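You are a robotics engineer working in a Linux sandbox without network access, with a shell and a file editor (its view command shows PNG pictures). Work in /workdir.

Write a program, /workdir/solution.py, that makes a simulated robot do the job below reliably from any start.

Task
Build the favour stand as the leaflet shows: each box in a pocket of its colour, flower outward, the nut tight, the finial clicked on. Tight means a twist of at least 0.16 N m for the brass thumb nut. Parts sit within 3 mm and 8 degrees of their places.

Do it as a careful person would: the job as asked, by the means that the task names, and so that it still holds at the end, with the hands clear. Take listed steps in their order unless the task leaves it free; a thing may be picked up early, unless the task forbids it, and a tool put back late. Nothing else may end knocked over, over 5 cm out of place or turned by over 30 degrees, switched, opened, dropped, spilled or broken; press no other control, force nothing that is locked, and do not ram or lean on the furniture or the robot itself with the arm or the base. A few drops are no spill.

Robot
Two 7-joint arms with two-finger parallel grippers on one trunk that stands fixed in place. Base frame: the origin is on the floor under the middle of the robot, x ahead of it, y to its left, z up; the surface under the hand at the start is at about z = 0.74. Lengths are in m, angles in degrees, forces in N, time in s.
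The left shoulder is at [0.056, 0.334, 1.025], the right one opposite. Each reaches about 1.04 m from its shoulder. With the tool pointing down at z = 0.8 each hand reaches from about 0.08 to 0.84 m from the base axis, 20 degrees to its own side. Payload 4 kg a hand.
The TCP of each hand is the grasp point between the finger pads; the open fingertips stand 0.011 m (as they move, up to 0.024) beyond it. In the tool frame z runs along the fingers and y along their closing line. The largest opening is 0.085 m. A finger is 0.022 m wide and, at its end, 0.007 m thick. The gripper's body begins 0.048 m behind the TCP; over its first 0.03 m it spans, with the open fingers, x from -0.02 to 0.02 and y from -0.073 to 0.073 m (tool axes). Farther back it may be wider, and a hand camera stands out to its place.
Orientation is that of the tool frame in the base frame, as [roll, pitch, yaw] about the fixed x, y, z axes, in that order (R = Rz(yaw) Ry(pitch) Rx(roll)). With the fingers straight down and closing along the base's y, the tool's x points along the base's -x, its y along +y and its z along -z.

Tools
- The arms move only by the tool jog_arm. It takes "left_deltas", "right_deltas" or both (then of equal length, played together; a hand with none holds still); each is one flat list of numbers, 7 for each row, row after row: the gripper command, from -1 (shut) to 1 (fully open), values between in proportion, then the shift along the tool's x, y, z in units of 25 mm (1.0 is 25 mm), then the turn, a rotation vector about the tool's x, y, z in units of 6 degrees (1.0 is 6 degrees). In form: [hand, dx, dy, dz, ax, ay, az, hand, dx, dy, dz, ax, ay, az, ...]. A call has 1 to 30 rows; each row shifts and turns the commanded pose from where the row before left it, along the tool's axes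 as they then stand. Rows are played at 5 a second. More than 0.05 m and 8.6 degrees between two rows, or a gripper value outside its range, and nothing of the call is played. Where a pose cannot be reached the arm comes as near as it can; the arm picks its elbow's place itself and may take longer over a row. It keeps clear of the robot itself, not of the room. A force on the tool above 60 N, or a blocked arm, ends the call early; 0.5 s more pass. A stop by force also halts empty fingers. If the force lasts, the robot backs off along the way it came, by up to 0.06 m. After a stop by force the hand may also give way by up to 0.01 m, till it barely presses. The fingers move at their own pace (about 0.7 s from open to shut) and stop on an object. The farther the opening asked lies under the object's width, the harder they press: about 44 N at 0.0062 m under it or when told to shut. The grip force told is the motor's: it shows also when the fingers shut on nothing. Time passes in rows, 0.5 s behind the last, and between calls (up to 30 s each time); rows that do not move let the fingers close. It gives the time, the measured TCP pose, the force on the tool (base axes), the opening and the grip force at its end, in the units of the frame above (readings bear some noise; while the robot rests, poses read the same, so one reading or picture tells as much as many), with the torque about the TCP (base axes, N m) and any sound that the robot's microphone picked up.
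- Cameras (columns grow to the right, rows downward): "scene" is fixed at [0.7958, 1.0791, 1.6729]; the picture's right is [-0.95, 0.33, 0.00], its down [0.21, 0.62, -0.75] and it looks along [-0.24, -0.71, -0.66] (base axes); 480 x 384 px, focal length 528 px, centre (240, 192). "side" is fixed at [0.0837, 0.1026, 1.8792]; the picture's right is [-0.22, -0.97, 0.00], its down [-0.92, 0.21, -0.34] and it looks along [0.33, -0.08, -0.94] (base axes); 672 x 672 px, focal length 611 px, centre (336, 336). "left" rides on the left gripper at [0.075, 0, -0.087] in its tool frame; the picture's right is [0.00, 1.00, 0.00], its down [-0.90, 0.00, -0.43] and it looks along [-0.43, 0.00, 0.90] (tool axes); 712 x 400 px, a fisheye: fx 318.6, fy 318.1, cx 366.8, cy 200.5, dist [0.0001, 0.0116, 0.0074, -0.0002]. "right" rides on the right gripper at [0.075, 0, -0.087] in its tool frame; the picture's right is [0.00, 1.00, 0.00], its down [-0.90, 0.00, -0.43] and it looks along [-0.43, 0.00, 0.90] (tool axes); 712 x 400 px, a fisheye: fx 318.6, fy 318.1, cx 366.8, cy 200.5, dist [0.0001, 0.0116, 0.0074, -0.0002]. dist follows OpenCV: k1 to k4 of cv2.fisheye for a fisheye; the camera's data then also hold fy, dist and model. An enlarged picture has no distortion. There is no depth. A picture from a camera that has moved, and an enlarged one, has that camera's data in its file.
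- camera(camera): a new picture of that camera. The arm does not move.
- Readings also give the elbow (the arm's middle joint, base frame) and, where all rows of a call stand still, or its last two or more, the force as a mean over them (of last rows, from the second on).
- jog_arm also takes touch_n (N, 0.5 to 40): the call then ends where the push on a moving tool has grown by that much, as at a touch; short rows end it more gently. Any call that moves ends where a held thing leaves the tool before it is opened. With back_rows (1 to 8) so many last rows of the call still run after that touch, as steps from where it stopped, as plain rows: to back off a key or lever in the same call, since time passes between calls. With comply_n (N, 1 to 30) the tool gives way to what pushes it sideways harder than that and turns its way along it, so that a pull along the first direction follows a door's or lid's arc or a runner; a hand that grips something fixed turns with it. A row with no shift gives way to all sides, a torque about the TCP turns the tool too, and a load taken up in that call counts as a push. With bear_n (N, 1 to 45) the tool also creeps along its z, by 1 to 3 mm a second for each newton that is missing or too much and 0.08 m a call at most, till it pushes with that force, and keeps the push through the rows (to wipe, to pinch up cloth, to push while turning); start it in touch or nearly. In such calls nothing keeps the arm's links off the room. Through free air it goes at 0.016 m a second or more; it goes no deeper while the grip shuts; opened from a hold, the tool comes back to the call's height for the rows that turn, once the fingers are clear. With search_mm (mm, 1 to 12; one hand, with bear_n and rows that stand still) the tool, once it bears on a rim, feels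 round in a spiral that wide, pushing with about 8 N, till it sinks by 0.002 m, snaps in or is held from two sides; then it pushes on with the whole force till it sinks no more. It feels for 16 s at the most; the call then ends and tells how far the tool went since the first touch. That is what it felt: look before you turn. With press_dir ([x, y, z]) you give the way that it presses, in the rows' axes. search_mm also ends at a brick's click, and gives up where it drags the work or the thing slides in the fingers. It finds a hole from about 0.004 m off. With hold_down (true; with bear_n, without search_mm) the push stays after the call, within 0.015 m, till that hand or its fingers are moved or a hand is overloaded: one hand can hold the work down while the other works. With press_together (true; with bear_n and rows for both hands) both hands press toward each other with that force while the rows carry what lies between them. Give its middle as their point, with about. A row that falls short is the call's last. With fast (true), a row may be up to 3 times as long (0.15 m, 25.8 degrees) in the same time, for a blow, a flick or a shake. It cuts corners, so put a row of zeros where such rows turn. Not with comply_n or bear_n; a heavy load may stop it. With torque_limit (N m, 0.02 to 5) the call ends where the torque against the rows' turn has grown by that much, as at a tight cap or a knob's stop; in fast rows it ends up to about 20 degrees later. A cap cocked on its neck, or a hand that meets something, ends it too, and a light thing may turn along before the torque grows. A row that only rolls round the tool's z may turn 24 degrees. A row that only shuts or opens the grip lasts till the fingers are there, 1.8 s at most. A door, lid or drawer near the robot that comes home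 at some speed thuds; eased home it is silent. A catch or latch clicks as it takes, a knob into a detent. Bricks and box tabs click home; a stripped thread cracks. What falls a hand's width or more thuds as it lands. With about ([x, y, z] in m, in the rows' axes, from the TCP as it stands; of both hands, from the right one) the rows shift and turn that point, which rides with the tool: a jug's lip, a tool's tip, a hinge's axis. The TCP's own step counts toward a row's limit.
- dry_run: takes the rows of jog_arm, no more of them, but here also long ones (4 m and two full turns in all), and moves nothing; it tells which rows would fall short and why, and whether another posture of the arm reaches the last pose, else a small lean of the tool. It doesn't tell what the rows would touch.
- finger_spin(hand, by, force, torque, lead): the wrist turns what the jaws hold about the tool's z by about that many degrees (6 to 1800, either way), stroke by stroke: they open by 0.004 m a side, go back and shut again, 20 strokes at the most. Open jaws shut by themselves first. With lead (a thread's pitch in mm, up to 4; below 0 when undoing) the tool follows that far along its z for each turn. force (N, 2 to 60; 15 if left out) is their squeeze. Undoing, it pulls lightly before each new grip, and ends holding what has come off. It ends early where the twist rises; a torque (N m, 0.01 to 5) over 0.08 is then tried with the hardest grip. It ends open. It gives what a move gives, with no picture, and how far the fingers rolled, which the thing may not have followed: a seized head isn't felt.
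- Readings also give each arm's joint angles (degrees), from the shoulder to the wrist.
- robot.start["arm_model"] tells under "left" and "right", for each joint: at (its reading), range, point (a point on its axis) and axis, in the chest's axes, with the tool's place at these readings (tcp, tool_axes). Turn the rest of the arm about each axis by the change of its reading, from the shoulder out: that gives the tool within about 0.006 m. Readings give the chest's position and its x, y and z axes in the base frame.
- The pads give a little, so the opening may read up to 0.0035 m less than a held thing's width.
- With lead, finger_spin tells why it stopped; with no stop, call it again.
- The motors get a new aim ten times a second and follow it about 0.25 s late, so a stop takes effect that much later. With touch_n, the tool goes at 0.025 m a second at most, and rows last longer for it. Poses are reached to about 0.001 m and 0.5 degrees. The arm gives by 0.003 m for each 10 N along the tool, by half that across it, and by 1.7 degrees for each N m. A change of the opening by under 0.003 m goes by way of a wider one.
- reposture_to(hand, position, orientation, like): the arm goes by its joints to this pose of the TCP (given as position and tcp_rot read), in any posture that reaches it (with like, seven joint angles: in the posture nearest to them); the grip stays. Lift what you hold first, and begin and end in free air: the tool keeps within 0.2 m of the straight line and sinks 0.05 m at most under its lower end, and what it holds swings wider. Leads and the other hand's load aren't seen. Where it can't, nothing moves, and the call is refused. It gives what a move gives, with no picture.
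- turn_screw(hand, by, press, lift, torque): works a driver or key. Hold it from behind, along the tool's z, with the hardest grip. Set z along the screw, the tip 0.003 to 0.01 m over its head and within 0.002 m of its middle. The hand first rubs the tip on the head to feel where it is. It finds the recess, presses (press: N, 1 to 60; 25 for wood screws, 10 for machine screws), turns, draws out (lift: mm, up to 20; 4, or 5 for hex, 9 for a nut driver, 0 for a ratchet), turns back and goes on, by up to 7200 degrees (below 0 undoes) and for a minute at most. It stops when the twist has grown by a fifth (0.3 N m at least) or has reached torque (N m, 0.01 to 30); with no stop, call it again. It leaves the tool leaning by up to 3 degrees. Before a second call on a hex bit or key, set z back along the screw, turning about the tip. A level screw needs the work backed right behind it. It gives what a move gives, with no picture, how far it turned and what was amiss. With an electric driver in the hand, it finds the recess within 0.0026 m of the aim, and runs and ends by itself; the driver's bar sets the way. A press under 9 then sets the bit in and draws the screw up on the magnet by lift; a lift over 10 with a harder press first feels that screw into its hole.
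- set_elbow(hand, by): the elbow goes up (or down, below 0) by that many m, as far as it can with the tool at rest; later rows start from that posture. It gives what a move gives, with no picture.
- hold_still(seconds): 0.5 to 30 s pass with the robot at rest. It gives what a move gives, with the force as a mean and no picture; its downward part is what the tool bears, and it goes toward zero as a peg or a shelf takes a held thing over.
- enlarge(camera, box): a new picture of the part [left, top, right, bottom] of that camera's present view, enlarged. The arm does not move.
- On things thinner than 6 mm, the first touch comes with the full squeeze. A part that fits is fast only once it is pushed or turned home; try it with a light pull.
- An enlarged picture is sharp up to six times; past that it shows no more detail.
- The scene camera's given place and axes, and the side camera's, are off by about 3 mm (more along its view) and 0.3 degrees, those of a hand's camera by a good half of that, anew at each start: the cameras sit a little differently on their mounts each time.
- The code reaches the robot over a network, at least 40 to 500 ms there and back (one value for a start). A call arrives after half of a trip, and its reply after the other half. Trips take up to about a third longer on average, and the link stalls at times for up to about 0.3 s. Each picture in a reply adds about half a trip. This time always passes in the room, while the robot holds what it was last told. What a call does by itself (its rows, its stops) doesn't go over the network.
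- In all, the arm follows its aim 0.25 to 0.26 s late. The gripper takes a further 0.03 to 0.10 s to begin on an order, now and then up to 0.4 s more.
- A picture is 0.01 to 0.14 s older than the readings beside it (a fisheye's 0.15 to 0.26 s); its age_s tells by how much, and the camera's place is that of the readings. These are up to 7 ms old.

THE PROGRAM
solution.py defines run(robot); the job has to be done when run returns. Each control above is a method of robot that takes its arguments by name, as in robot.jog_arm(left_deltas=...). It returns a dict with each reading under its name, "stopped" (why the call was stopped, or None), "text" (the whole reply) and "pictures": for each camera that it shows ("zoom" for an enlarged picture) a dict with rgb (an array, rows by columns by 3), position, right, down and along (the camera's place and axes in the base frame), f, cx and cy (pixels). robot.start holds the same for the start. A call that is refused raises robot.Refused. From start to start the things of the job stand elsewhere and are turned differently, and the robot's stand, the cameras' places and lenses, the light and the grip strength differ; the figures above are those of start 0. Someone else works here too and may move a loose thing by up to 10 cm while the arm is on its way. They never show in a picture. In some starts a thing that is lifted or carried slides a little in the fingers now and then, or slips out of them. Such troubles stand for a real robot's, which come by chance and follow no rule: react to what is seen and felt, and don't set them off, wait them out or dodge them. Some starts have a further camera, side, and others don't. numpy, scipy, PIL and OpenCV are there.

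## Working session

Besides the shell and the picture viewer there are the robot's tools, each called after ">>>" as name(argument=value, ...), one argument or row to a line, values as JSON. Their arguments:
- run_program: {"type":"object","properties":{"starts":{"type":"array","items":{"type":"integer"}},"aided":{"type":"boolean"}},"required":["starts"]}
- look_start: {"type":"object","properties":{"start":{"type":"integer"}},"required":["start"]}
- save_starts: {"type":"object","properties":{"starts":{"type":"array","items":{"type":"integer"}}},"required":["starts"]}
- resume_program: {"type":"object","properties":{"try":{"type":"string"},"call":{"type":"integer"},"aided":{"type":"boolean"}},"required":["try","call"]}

Start 0 reads:
t: 0.0
left_position: [0.4569, 0.2943, 1.0524]
left_tcp_rot: [-180.0, 0.1, -179.9]
left_contact_force: [0.2, -0.8, 0.5]
left_ft_torque: [0.01, 0.04, 0.01]
left_gripper_width: 0.0851
left_gripper_force: 0.1
left_joint angles: [-42.3, 28.3, -73.3, 89.3, 27.2, 82.8, 147.3]
left_elbow: [0.1966, 0.4669, 1.4001]
right_position: [0.45, -0.0935, 1.0335]
right_tcp_rot: [-180.0, 0.0, 180.0]
right_contact_force: [0.3, -0.5, 0.1]
right_ft_torque: [0.02, 0.03, 0.0]
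right_gripper_width: 0.0851
right_gripper_force: 0.0
right_joint angles: [11.5, 23.9, -29.6, 81.9, 11.8, 77.3, 138.3]
right_elbow: [0.226, -0.3027, 1.413]
chest position: [-0.0, 0.0001, 1.0248]
chest axes: [[1.0, 0.0004, 0.0], [-0.0004, 1.0, 0.0], [0.0, 0.0, 1.0]]
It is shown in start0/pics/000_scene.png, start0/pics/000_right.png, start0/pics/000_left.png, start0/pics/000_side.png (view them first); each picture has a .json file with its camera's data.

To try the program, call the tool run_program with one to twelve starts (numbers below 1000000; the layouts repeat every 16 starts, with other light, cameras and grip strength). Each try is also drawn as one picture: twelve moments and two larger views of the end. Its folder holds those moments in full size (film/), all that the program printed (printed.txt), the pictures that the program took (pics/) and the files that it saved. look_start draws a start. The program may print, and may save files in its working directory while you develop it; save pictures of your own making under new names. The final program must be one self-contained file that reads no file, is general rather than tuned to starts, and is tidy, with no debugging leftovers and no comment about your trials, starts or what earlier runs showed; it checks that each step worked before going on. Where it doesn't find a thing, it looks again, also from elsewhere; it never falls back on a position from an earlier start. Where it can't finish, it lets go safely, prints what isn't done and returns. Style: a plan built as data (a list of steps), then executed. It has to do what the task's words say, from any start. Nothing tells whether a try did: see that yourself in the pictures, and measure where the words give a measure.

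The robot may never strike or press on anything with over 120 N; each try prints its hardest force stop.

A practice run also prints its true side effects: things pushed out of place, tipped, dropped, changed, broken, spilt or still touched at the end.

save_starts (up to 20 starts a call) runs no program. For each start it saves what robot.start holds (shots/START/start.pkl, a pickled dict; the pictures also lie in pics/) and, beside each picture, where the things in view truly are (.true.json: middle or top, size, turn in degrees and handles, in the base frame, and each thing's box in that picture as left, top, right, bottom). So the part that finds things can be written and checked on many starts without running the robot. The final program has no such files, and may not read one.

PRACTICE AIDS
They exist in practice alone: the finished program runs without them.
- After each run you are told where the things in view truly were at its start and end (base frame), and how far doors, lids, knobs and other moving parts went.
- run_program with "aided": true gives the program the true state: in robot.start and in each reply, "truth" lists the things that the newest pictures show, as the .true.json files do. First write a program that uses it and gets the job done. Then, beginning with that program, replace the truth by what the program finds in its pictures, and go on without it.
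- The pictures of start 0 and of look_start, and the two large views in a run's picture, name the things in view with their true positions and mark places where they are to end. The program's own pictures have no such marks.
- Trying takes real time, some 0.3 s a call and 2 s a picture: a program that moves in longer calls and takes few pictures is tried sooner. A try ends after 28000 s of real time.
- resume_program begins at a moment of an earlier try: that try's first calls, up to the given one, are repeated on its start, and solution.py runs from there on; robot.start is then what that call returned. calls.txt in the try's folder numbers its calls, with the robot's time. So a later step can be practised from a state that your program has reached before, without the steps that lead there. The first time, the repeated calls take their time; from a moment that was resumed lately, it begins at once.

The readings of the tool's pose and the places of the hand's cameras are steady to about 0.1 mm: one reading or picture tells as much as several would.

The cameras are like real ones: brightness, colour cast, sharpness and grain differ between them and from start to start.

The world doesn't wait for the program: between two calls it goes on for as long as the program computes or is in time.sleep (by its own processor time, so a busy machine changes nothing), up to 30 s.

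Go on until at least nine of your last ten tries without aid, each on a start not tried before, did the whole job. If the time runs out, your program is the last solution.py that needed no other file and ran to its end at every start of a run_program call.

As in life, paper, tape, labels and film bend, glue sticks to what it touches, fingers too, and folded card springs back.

```bash
cd /workdir; ls -laR . | head -50; cat start0/pics/*.json; nproc; free -g; python3 -V; python3 -c "import cv2, scipy, numpy; print(cv2.__version__, scipy.__version__, numpy.__version__)"
```

```text
.:
total 16
drwxr-xr-x  4 agent agent 4096 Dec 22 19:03 .
drwxr-xr-x 22 root  root  4096 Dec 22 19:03 ..
drwxr-xr-x  2 agent agent 4096 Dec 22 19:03 pics
drwxr-xr-x  3 agent agent 4096 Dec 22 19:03 start0

./pics:
total 8
drwxr-xr-x 2 agent agent 4096 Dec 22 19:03 .
drwxr-xr-x 4 agent agent 4096 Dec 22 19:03 ..

./start0:
total 12
drwxr-xr-x 3 agent agent 4096 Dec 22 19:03 .
drwxr-xr-x 4 agent agent 4096 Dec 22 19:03 ..
drwxr-xr-x 2 agent agent 4096 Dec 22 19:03 pics

./start0/pics:
total 1692
drwxr-xr-x 2 agent agent   4096 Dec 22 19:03 .
drwxr-xr-x 3 agent agent   4096 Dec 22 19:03 ..
-rw-r--r-- 1 agent agent    269 Jan  1  1970 000_left.json
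-rw-r--r-- 1 agent agent 392686 Jan  1  1970 000_left.png
-rw-r--r-- 1 agent agent    270 Jan  1  1970 000_right.json
-rw-r--r-- 1 agent agent 390754 Jan  1  1970 000_right.png
-rw-r--r-- 1 agent agent    195 Jan  1  1970 000_scene.json
-rw-r--r-- 1 agent agent 288935 Jan  1  1970 000_scene.png
-rw-r--r-- 1 agent agent    197 Jan  1  1970 000_side.json
-rw-r--r-- 1 agent agent 628264 Jan  1  1970 000_side.png
{"position": [0.3821, 0.2937, 1.139], "right": [-0.0024, 1.0, 0.0002], "down": [0.9024, 0.002, 0.4309], "along": [0.4309, 0.0012, -0.9024], "f": 318.6, "cx": 366.8, "cy": 200.5, "fy": 318.1, "dist": [0.0001, 0.0116, 0.0074, -0.0002], "model": "fisheye", "age_s": 0.233}{"position": [0.3753, -0.0939, 1.1205], "right": [-0.0015, 1.0, 0.001], "down": [0.9028, 0.001, 0.4299], "along": [0.4299, 0.0015, -0.9028], "f": 318.6, "cx": 366.8, "cy": 200.5, "fy": 318.1, "dist": [0.0001, 0.0116, 0.0074, -0.0002], "model": "fisheye", "age_s": 0.218}{"position": [0.7958, 1.0791, 1.6729], "right": [-0.9455, 0.3256, 0.0], "down": [0.215, 0.6245, -0.7509], "along": [-0.2445, -0.71, -0.6604], "f": 527.5, "cx": 240.0, "cy": 192.0, "age_s": 0.076}{"position": [0.0837, 0.1026, 1.8792], "right": [-0.2242, -0.9745, 0.0], "down": [-0.9165, 0.2109, -0.34], "along": [0.3313, -0.0762, -0.9404], "f": 611.4, "cx": 336.0, "cy": 336.0, "age_s": 0.077}2
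               total        used        free      shared  buff/cache   available
Mem:               3           0           3           0           0           3
Swap:              0           0           0
Python 3.13.15
4.12.0 1.16.1 2.3.5
```

View /workdir/start0/pics/000_scene.png

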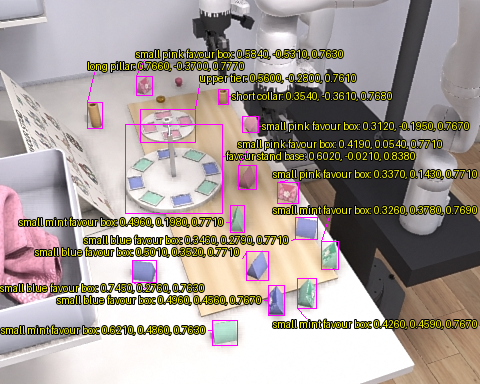

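View /workdir/start0/pics/000_side.png

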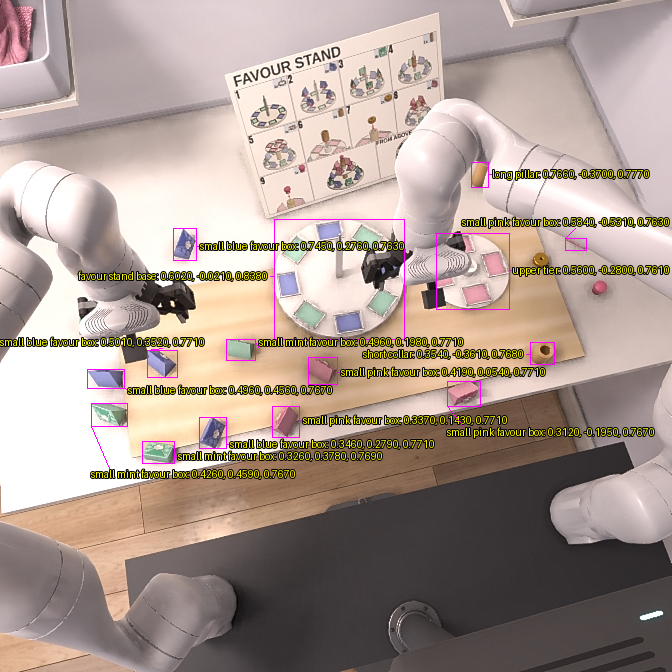

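View /workdir/start0/pics/000_left.png

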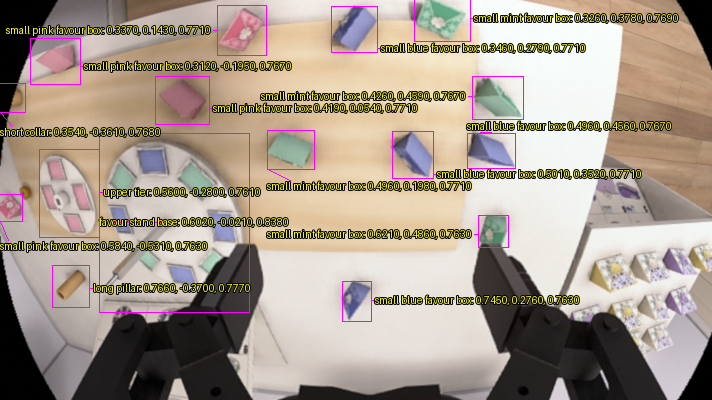

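View /workdir/start0/pics/000_right.png

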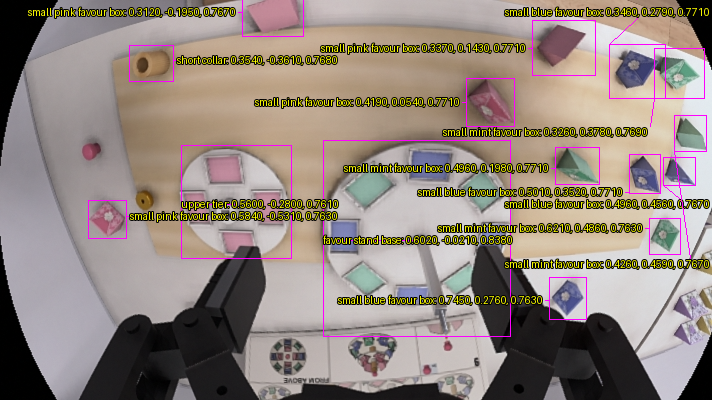

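>>> save_starts(
  starts=[0,1,2,3,4,5,6,7,8,9,10,11,12,13,14,15],
)

```text
shots/0: start.pkl, pics/000_scene.true.json, pics/000_right.true.json, pics/000_left.true.json, pics/000_side.true.json
shots/1: start.pkl, pics/000_scene.true.json, pics/000_right.true.json, pics/000_left.true.json, pics/000_side.true.json
shots/2: start.pkl, pics/000_scene.true.json, pics/000_right.true.json, pics/000_left.true.json, pics/000_side.true.json
shots/3: start.pkl, pics/000_scene.true.json, pics/000_right.true.json, pics/000_left.true.json, pics/000_side.true.json
shots/4: start.pkl, pics/000_scene.true.json, pics/000_right.true.json, pics/000_left.true.json, pics/000_side.true.json
shots/5: start.pkl, pics/000_scene.true.json, pics/000_right.true.json, pics/000_left.true.json, pics/000_side.true.json
shots/6: start.pkl, pics/000_scene.true.json, pics/000_right.true.json, pics/000_left.true.json, pics/000_side.true.json
shots/7: start.pkl, pics/000_scene.true.json, pics/000_right.true.json, pics/000_left.true.json, pics/000_side.true.json
shots/8: start.pkl, pics/000_scene.true.json, pics/000_right.true.json, pics/000_left.true.json, pics/000_side.true.json
shots/9: start.pkl, pics/000_scene.true.json, pics/000_right.true.json, pics/000_left.true.json, pics/000_side.true.json
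shots/10: start.pkl, pics/000_scene.true.json, pics/000_right.true.json, pics/000_left.true.json, pics/000_side.true.json
shots/11: start.pkl, pics/000_scene.true.json, pics/000_right.true.json, pics/000_left.true.json, pics/000_side.true.json
shots/12: start.pkl, pics/000_scene.true.json, pics/000_right.true.json, pics/000_left.true.json, pics/000_side.true.json
shots/13: start.pkl, pics/000_scene.true.json, pics/000_right.true.json, pics/000_left.true.json, pics/000_side.true.json
shots/14: start.pkl, pics/000_scene.true.json, pics/000_right.true.json, pics/000_left.true.json, pics/000_side.true.json
shots/15: start.pkl, pics/000_scene.true.json, pics/000_right.true.json, pics/000_left.true.json, pics/000_side.true.json
```

```bash
cd /workdir; ls -R shots/0; python3 -c "
import pickle,json
s=pickle.load(open('shots/0/start.pkl','rb'))
for k,v in s.items():
    if k=='pictures':
        for c,p in v.items(): print(c,{a:(b if a!='rgb' else b.shape) for a,b in p.items()})
    else: print(k,':',v)
"; cat shots/0/pics/000_side.true.json; echo; cat shots/0/pics/000_right.true.json
```

```text
shots/0:
pics
start.pkl

shots/0/pics:
000_left.json
000_left.png
000_left.true.json
000_right.json
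000_right.png
000_right.true.json
000_scene.json
000_scene.png
000_scene.true.json
000_side.json
000_side.png
000_side.true.json
stopped : None
text : t: 0.0
left_position: [0.4569, 0.2943, 1.0524]
left_tcp_rot: [-180.0, 0.1, -179.9]
left_contact_force: [0.2, -0.8, 0.5]
left_ft_torque: [0.01, 0.04, 0.01]
left_gripper_width: 0.0851
left_gripper_force: 0.1
left_joint angles: [-42.3, 28.3, -73.3, 89.3, 27.2, 82.8, 147.3]
left_elbow: [0.1966, 0.4669, 1.4001]
right_position: [0.45, -0.0935, 1.0335]
right_tcp_rot: [-180.0, 0.0, 180.0]
right_contact_force: [0.3, -0.5, 0.1]
right_ft_torque: [0.02, 0.03, 0.0]
right_gripper_width: 0.0851
right_gripper_force: 0.0
right_joint angles: [11.5, 23.9, -29.6, 81.9, 11.8, 77.3, 138.3]
right_elbow: [0.226, -0.3027, 1.413]
chest position: [-0.0, 0.0001, 1.0248]
chest axes: [[1.0, 0.0004, 0.0], [-0.0004, 1.0, 0.0], [0.0, 0.0, 1.0]]
t : 0.0
left_position : [0.4569, 0.2943, 1.0524]
left_tcp_rot : [-180.0, 0.1, -179.9]
left_contact_force : [0.2, -0.8, 0.5]
left_ft_torque : [0.01, 0.04, 0.01]
left_gripper_width : 0.0851
left_gripper_force : 0.1
left_joint angles : [-42.3, 28.3, -73.3, 89.3, 27.2, 82.8, 147.3]
left_elbow : [0.1966, 0.4669, 1.4001]
right_position : [0.45, -0.0935, 1.0335]
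right_tcp_rot : [-180.0, 0.0, 180.0]
right_contact_force : [0.3, -0.5, 0.1]
right_ft_torque : [0.02, 0.03, 0.0]
right_gripper_width : 0.0851
right_gripper_force : 0.0
right_joint angles : [11.5, 23.9, -29.6, 81.9, 11.8, 77.3, 138.3]
right_elbow : [0.226, -0.3027, 1.413]
chest position : [-0.0, 0.0001, 1.0248]
chest axes : [[1.0, 0.0004, 0.0], [-0.0004, 1.0, 0.0], [0.0, 0.0, 1.0]]
scene {'position': array([0.7958, 1.0791, 1.6729]), 'right': array([-0.9455,  0.3256,  0.    ]), 'down': array([ 0.215 ,  0.6245, -0.7509]), 'along': array([-0.2445, -0.71  , -0.6604]), 'f': 527.5, 'cx': 240.0, 'cy': 192.0, 'age_s': 0.076, 'rgb': (384, 480, 3)}
right {'position': array([ 0.3753, -0.0939,  1.1205]), 'right': array([-0.0015,  1.    ,  0.001 ]), 'down': array([0.9028, 0.001 , 0.4299]), 'along': array([ 0.4299,  0.0015, -0.9028]), 'f': 318.6, 'cx': 366.8, 'cy': 200.5, 'fy': 318.1, 'dist': array([ 0.0001,  0.0116,  0.0074, -0.0002]), 'model': 'fisheye', 'age_s': 0.218, 'rgb': (400, 712, 3)}
left {'position': array([0.3821, 0.2937, 1.139 ]), 'right': array([-2.4e-03,  1.0e+00,  2.0e-04]), 'down': array([0.9024, 0.002 , 0.4309]), 'along': array([ 0.4309,  0.0012, -0.9024]), 'f': 318.6, 'cx': 366.8, 'cy': 200.5, 'fy': 318.1, 'dist': array([ 0.0001,  0.0116,  0.0074, -0.0002]), 'model': 'fisheye', 'age_s': 0.233, 'rgb': (400, 712, 3)}
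side {'position': array([0.0837, 0.1026, 1.8792]), 'right': array([-0.2242, -0.9745,  0.    ]), 'down': array([-0.9165,  0.2109, -0.34  ]), 'along': array([ 0.3313, -0.0762, -0.9404]), 'f': 611.4, 'cx': 336.0, 'cy': 336.0, 'age_s': 0.077, 'rgb': (672, 672, 3)}
arm_model : {'left': {'at': [-42.26, 28.29, -73.33, 89.26, 27.24, 82.77, 147.31], 'range': [[-175.0, 175.0], [-126.0, 126.0], [-175.0, 175.0], [2.0, 145.0], [-175.0, 175.0], [-117.0, 117.0], [-175.0, 175.0]], 'point': [[0.06, 0.33, -0.1284], [0.0564, 0.334, 0.0], [0.1259, 0.4058, 0.1852], [0.1969, 0.4678, 0.3734], [0.3684, 0.3514, 0.3503], [0.4568, 0.2946, 0.3371], [0.4569, 0.2943, 0.1697]], 'axis': [[0.0, 0.0, -1.0], [-0.6726, 0.74, 0.0], [0.3508, 0.3188, 0.8805], [0.4314, 0.7796, -0.4541], [0.8357, -0.5349, -0.1246], [0.5392, 0.8422, 0.0002], [0.0012, -0.0006, -1.0]], 'slides': [False, False, False, False, False, False, False], 'tcp': [0.4571, 0.2942, 0.0276], 'tool_axes': [[-1.0, -0.0011, -0.0012], [-0.0011, 1.0, -0.0006], [0.0012, -0.0006, -1.0]]}, 'right': {'at': [11.54, 23.87, -29.65, 81.91, 11.84, 77.31, 138.35], 'range': [[-175.0, 175.0], [-126.0, 126.0], [-175.0, 175.0], [2.0, 145.0], [-175.0, 175.0], [-117.0, 117.0], [-175.0, 175.0]], 'point': [[0.06, -0.33, -0.1284], [0.0611, -0.3353, 0.0], [0.1458, -0.3245, 0.1924], [0.2252, -0.3026, 0.386], [0.3732, -0.1625, 0.3416], [0.4503, -0.0937, 0.3183], [0.4502, -0.0936, 0.1509]], 'axis': [[0.0, 0.0, 1.0], [-0.2001, 0.9798, 0.0], [-0.3965, -0.081, -0.9145], [-0.6171, 0.761, 0.2002], [-0.7287, -0.6487, 0.2195], [-0.6649, 0.747, -0.0001], [-0.0001, 0.0, 1.0]], 'slides': [False, False, False, False, False, False, False], 'tcp': [0.4502, -0.0936, 0.0088], 'tool_axes': [[-1.0, -0.0004, -0.0001], [-0.0004, 1.0, 0.0], [0.0001, 0.0, -1.0]]}}
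{"time_s": 0.0, "things": [{"name": "favour stand base", "centre": [0.602, -0.021, 0.838], "size": [0.262, 0.262, 0.181], "yaw": 88.0, "tilt": 0, "foot_top_z": [0.748, 0.929], "box": [274, 219, 404, 339]}, {"name": "upper tier", "centre": [0.56, -0.28, 0.761], "size": [0.168, 0.168, 0.026], "yaw": -90.0, "tilt": 0, "foot_top_z": [0.748, 0.774], "box": [436, 233, 509, 309]}, {"name": "long pillar", "centre": [0.766, -0.37, 0.777], "size": [0.032, 0.032, 0.075], "yaw": -177.0, "tilt": 0, "foot_top_z": [0.74, 0.815], "box": [471, 162, 488, 187]}, {"name": "short collar", "centre": [0.354, -0.361, 0.768], "size": [0.032, 0.032, 0.04], "yaw": -151.0, "tilt": 0, "foot_top_z": [0.748, 0.788], "box": [530, 342, 554, 364]}, {"name": "small blue favour box", "centre": [0.501, 0.352, 0.771], "size": [0.046, 0.034, 0.046], "yaw": 40.0, "tilt": 0, "foot_top_z": [0.748, 0.794], "box": [147, 350, 177, 377]}, {"name": "small mint favour box", "centre": [0.326, 0.378, 0.769], "size": [0.046, 0.034, 0.046], "yaw": 69.0, "tilt": 18, "foot_top_z": [0.74, 0.799], "box": [142, 441, 174, 463]}, {"name": "small blue favour box", "centre": [0.496, 0.456, 0.767], "size": [0.046, 0.034, 0.046], "yaw": 71.0, "tilt": 11, "foot_top_z": [0.74, 0.794], "box": [87, 369, 124, 388]}, {"name": "small mint favour box", "centre": [0.496, 0.198, 0.771], "size": [0.046, 0.034, 0.046], "yaw": 66.0, "tilt": 0, "foot_top_z": [0.748, 0.794], "box": [226, 339, 255, 360]}, {"name": "small blue favour box", "centre": [0.346, 0.279, 0.771], "size": [0.046, 0.034, 0.046], "yaw": -34.0, "tilt": 0, "foot_top_z": [0.748, 0.794], "box": [199, 417, 226, 448]}, {"name": "small mint favour box", "centre": [0.426, 0.459, 0.767], "size": [0.046, 0.034, 0.046], "yaw": -123.0, "tilt": 11, "foot_top_z": [0.74, 0.794], "box": [91,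 403, 127, 426]}, {"name": "small blue favour box", "centre": [0.745, 0.276, 0.763], "size": [0.046, 0.034, 0.046], "yaw": -27.0, "tilt": 0, "foot_top_z": [0.74, 0.786], "box": [173, 228, 196, 260]}, {"name": "small mint favour box", "centre": [0.621, 0.486, 0.763], "size": [0.046, 0.034, 0.046], "yaw": -6.0, "tilt": 0, "foot_top_z": [0.74, 0.786]}, {"name": "small pink favour box", "centre": [0.337, 0.143, 0.771], "size": [0.046, 0.034, 0.046], "yaw": 140.0, "tilt": 0, "foot_top_z": [0.748, 0.794], "box": [272, 406, 299, 437]}, {"name": "small pink favour box", "centre": [0.419, 0.054, 0.771], "size": [0.046, 0.034, 0.046], "yaw": 46.0, "tilt": 0, "foot_top_z": [0.748, 0.794], "box": [308, 357, 337, 384]}, {"name": "small pink favour box", "centre": [0.312, -0.195, 0.767], "size": [0.046, 0.034, 0.046], "yaw": -80.0, "tilt": 15, "foot_top_z": [0.74, 0.793], "box": [447, 381, 480, 406]}, {"name": "small pink favour box", "centre": [0.584, -0.531, 0.763], "size": [0.046, 0.034, 0.046], "yaw": -135.0, "tilt": 0, "foot_top_z": [0.74, 0.786], "box": [565, 238, 586, 250]}]}
{"time_s": 0.0, "things": [{"name": "favour stand base", "centre": [0.602, -0.021, 0.838], "size": [0.262, 0.262, 0.181], "yaw": 88.0, "tilt": 0, "foot_top_z": [0.748, 0.929], "box": [323, 140, 510, 336]}, {"name": "upper tier", "centre": [0.56, -0.28, 0.761], "size": [0.168, 0.168, 0.026], "yaw": -90.0, "tilt": 0, "foot_top_z": [0.748, 0.774], "box": [181, 145, 291, 258]}, {"name": "long pillar", "centre": [0.766, -0.37, 0.777], "size": [0.032, 0.032, 0.075], "yaw": -177.0, "tilt": 0, "foot_top_z": [0.74, 0.815]}, {"name": "short collar", "centre": [0.354, -0.361, 0.768], "size": [0.032, 0.032, 0.04], "yaw": -151.0, "tilt": 0, "foot_top_z": [0.748, 0.788], "box": [129, 45, 173, 81]}, {"name": "small blue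 favour box", "centre": [0.501, 0.352, 0.771], "size": [0.046, 0.034, 0.046], "yaw": 40.0, "tilt": 0, "foot_top_z": [0.748, 0.794], "box": [629, 154, 660, 193]}, {"name": "small mint favour box", "centre": [0.326, 0.378, 0.769], "size": [0.046, 0.034, 0.046], "yaw": 69.0, "tilt": 18, "foot_top_z": [0.74, 0.799], "box": [654, 48, 704, 98]}, {"name": "small blue favour box", "centre": [0.496, 0.456, 0.767], "size": [0.046, 0.034, 0.046], "yaw": 71.0, "tilt": 11, "foot_top_z": [0.74, 0.794], "box": [663, 157, 695, 185]}, {"name": "small mint favour box", "centre": [0.496, 0.198, 0.771], "size": [0.046, 0.034, 0.046], "yaw": 66.0, "tilt": 0, "foot_top_z": [0.748, 0.794], "box": [555, 147, 599, 184]}, {"name": "small blue favour box", "centre": [0.346, 0.279, 0.771], "size": [0.046, 0.034, 0.046], "yaw": -34.0, "tilt": 0, "foot_top_z": [0.748, 0.794], "box": [609, 44, 665, 98]}, {"name": "small mint favour box", "centre": [0.426, 0.459, 0.767], "size": [0.046, 0.034, 0.046], "yaw": -123.0, "tilt": 11, "foot_top_z": [0.74, 0.794], "box": [674, 115, 706, 151]}, {"name": "small blue favour box", "centre": [0.745, 0.276, 0.763], "size": [0.046, 0.034, 0.046], "yaw": -27.0, "tilt": 0, "foot_top_z": [0.74, 0.786], "box": [549, 277, 586, 319]}, {"name": "small mint favour box", "centre": [0.621, 0.486, 0.763], "size": [0.046, 0.034, 0.046], "yaw": -6.0, "tilt": 0, "foot_top_z": [0.74, 0.786], "box": [649, 218, 680, 254]}, {"name": "small pink favour box", "centre": [0.337, 0.143, 0.771], "size": [0.046, 0.034, 0.046], "yaw": 140.0, "tilt": 0, "foot_top_z": [0.748, 0.794], "box": [532, 20, 595, 75]}, {"name": "small pink favour box", "centre": [0.419, 0.054, 0.771], "size": [0.046, 0.034, 0.046], "yaw": 46.0, "tilt": 0, "foot_top_z": [0.748, 0.794], "box": [466, 78, 514, 126]}, {"name":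 "small pink favour box", "centre": [0.312, -0.195, 0.767], "size": [0.046, 0.034, 0.046], "yaw": -80.0, "tilt": 15, "foot_top_z": [0.74, 0.793], "box": [242, -7, 303, 36]}, {"name": "small pink favour box", "centre": [0.584, -0.531, 0.763], "size": [0.046, 0.034, 0.046], "yaw": -135.0, "tilt": 0, "foot_top_z": [0.74, 0.786], "box": [88, 200, 126, 238]}]}
```

```bash
cd /workdir; mkdir -p tmp; cat > tmp/mont.py <<'E'
import pickle,numpy as np,cv2
from PIL import Image
for cam,cols in (('side',4),('scene',4)):
    ims=[]
    for i in range(16):
        s=pickle.load(open(f'shots/{i}/start.pkl','rb'))
        ims.append(s['pictures'][cam]['rgb'])
        if cam=='side':
            print(i,s['left_position'],s['right_position'],s['chest position'],[ (c,np.round(p['position'],2).tolist(),p['f'],p['rgb'].shape) for c,p in s['pictures'].items() if c in('side','scene')], s['pictures']['left']['f'],s['pictures']['left']['cx'])
    if cam=='side':
        for k in range(4):
            Image.fromarray(np.vstack([np.hstack(ims[4*k:4*k+2]),np.hstack(ims[4*k+2:4*k+4])])).save(f'tmp/side{k}.png')
    else:
        Image.fromarray(np.vstack([np.hstack(ims[4*k:4*k+4]) for k in range(4)])).save(f'tmp/scene.png')
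E
python3 tmp/mont.py
```

```text
0 [0.4569, 0.2943, 1.0524] [0.45, -0.0935, 1.0335] [-0.0, 0.0001, 1.0248] [('scene', [0.8, 1.08, 1.67], 527.5, (384, 480, 3)), ('side', [0.08, 0.1, 1.88], 611.4, (672, 672, 3))] 318.6 366.8
1 [0.519, 0.3517, 1.0237] [0.5082, -0.193, 1.0362] [0.0002, 0.0, 1.025] [('scene', [0.29, 0.82, 1.45], 432.6, (384, 480, 3)), ('side', [0.19, 0.06, 1.95], 600.6, (672, 672, 3))] 318.6 366.8
2 [0.4998, 0.4068, 1.085] [0.4569, -0.0516, 1.0027] [0.0001, -0.0, 1.0247] [('scene', [0.25, 0.84, 1.51], 417.4, (384, 480, 3)), ('side', [0.34, -0.29, 1.88], 570.8, (672, 672, 3))] 318.6 366.8
3 [0.4899, 0.2355, 0.9918] [0.5261, -0.1344, 1.0297] [0.0001, -0.0001, 1.0248] [('scene', [-0.3, 0.76, 1.76], 527.5, (384, 480, 3)), ('side', [-0.01, -0.4, 2.22], 812.9, (672, 672, 3))] 318.6 366.8
4 [0.473, 0.2677, 1.0893] [0.5057, -0.1992, 1.0177] [0.0001, -0.0002, 1.0249] [('scene', [0.72, 0.63, 1.54], 456.5, (384, 480, 3)), ('side', [-0.0, 0.09, 1.86], 634.6, (672, 672, 3))] 318.6 366.8
5 [0.4082, 0.2117, 1.0907] [0.515, -0.1729, 1.034] [-0.0001, -0.0, 1.0249] [('scene', [0.02, 0.99, 1.74], 527.5, (384, 480, 3)), ('side', [0.18, 0.28, 2.22], 752.7, (672, 672, 3))] 318.6 366.8
6 [0.5258, 0.3944, 1.0123] [0.3742, -0.0382, 1.0624] [0.0, -0.0, 1.0248] [('scene', [0.9, 0.96, 1.84], 527.5, (384, 480, 3)), ('side', [0.39, -0.1, 1.9], 637.8, (672, 672, 3))] 318.6 366.8
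7 [0.4685, 0.2752, 1.0952] [0.4267, -0.1712, 1.0597] [0.0, 0.0001, 1.0248] [('scene', [0.69, 0.59, 1.7], 432.4, (384, 480, 3)), ('side', [0.29, -0.12, 1.95], 557.0, (672, 672, 3))] 318.6 366.8
8 [0.4882, 0.2388, 1.0341] [0.5138, -0.2945, 1.0247] [0.0, 0.0, 1.0248] [('scene', [0.63, 0.53, 1.69], 360.6, (384, 480, 3)), ('side', [0.42, -0.3, 1.91], 572.8, (672, 672, 3))] 318.6 366.8
9 [0.4584, 0.2913, 1.0953] [0.4511, -0.0886, 1.041] [-0.0002, 0.0, 1.0248] [('scene', [-0.02, 0.52, 1.67], 384.9, (384, 480, 3)), ('side', [0.02, 0.22, 2.21], 905.6, (672, 672, 3))] 318.6 366.8
10 [0.4896, 0.2359, 0.9887] [0.5279, -0.1286, 0.9887] [-0.0001, 0.0, 1.0249] [('scene', [0.37, 0.78, 1.44], 446.6, (384, 480, 3)), ('side', [0.05, -0.18, 2.26], 739.5, (672, 672, 3))] 318.6 366.8
11 [0.4961, 0.2216, 1.019] [0.512, -0.1825, 0.9963] [-0.0001, 0.0001, 1.0246] [('scene', [0.93, 0.63, 1.44], 364.5, (384, 480, 3)), ('side', [0.3, -0.05, 1.94], 601.8, (672, 672, 3))] 318.6 366.8
12 [0.4879, 0.2388, 0.9913] [0.4962, -0.2214, 1.0023] [-0.0, -0.0, 1.0247] [('scene', [0.45, 0.74, 2.03], 509.5, (384, 480, 3)), ('side', [0.17, -0.03, 1.94], 593.6, (672, 672, 3))] 318.6 366.8
13 [0.5339, 0.4312, 0.9968] [0.3757, -0.0208, 1.0739] [-0.0, -0.0, 1.0247] [('scene', [0.75, 0.82, 1.5], 432.8, (384, 480, 3)), ('side', [0.29, -0.16, 1.87], 693.7, (672, 672, 3))] 318.6 366.8
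14 [0.5372, 0.0807, 0.9978] [0.5203, -0.3362, 1.0044] [0.0002, 0.0001, 1.0248] [('scene', [-0.1, 1.22, 1.89], 527.5, (384, 480, 3)), ('side', [-0.04, -0.19, 2.17], 788.4, (672, 672, 3))] 318.6 366.8
15 [0.524, 0.3326, 1.048] [0.5345, -0.0978, 1.0128] [0.0001, -0.0, 1.0247] [('scene', [-0.39, 1.14, 2.12], 527.5, (384, 480, 3)), ('side', [0.67, 0.34, 1.88], 553.4, (672, 672, 3))] 318.6 366.8
```

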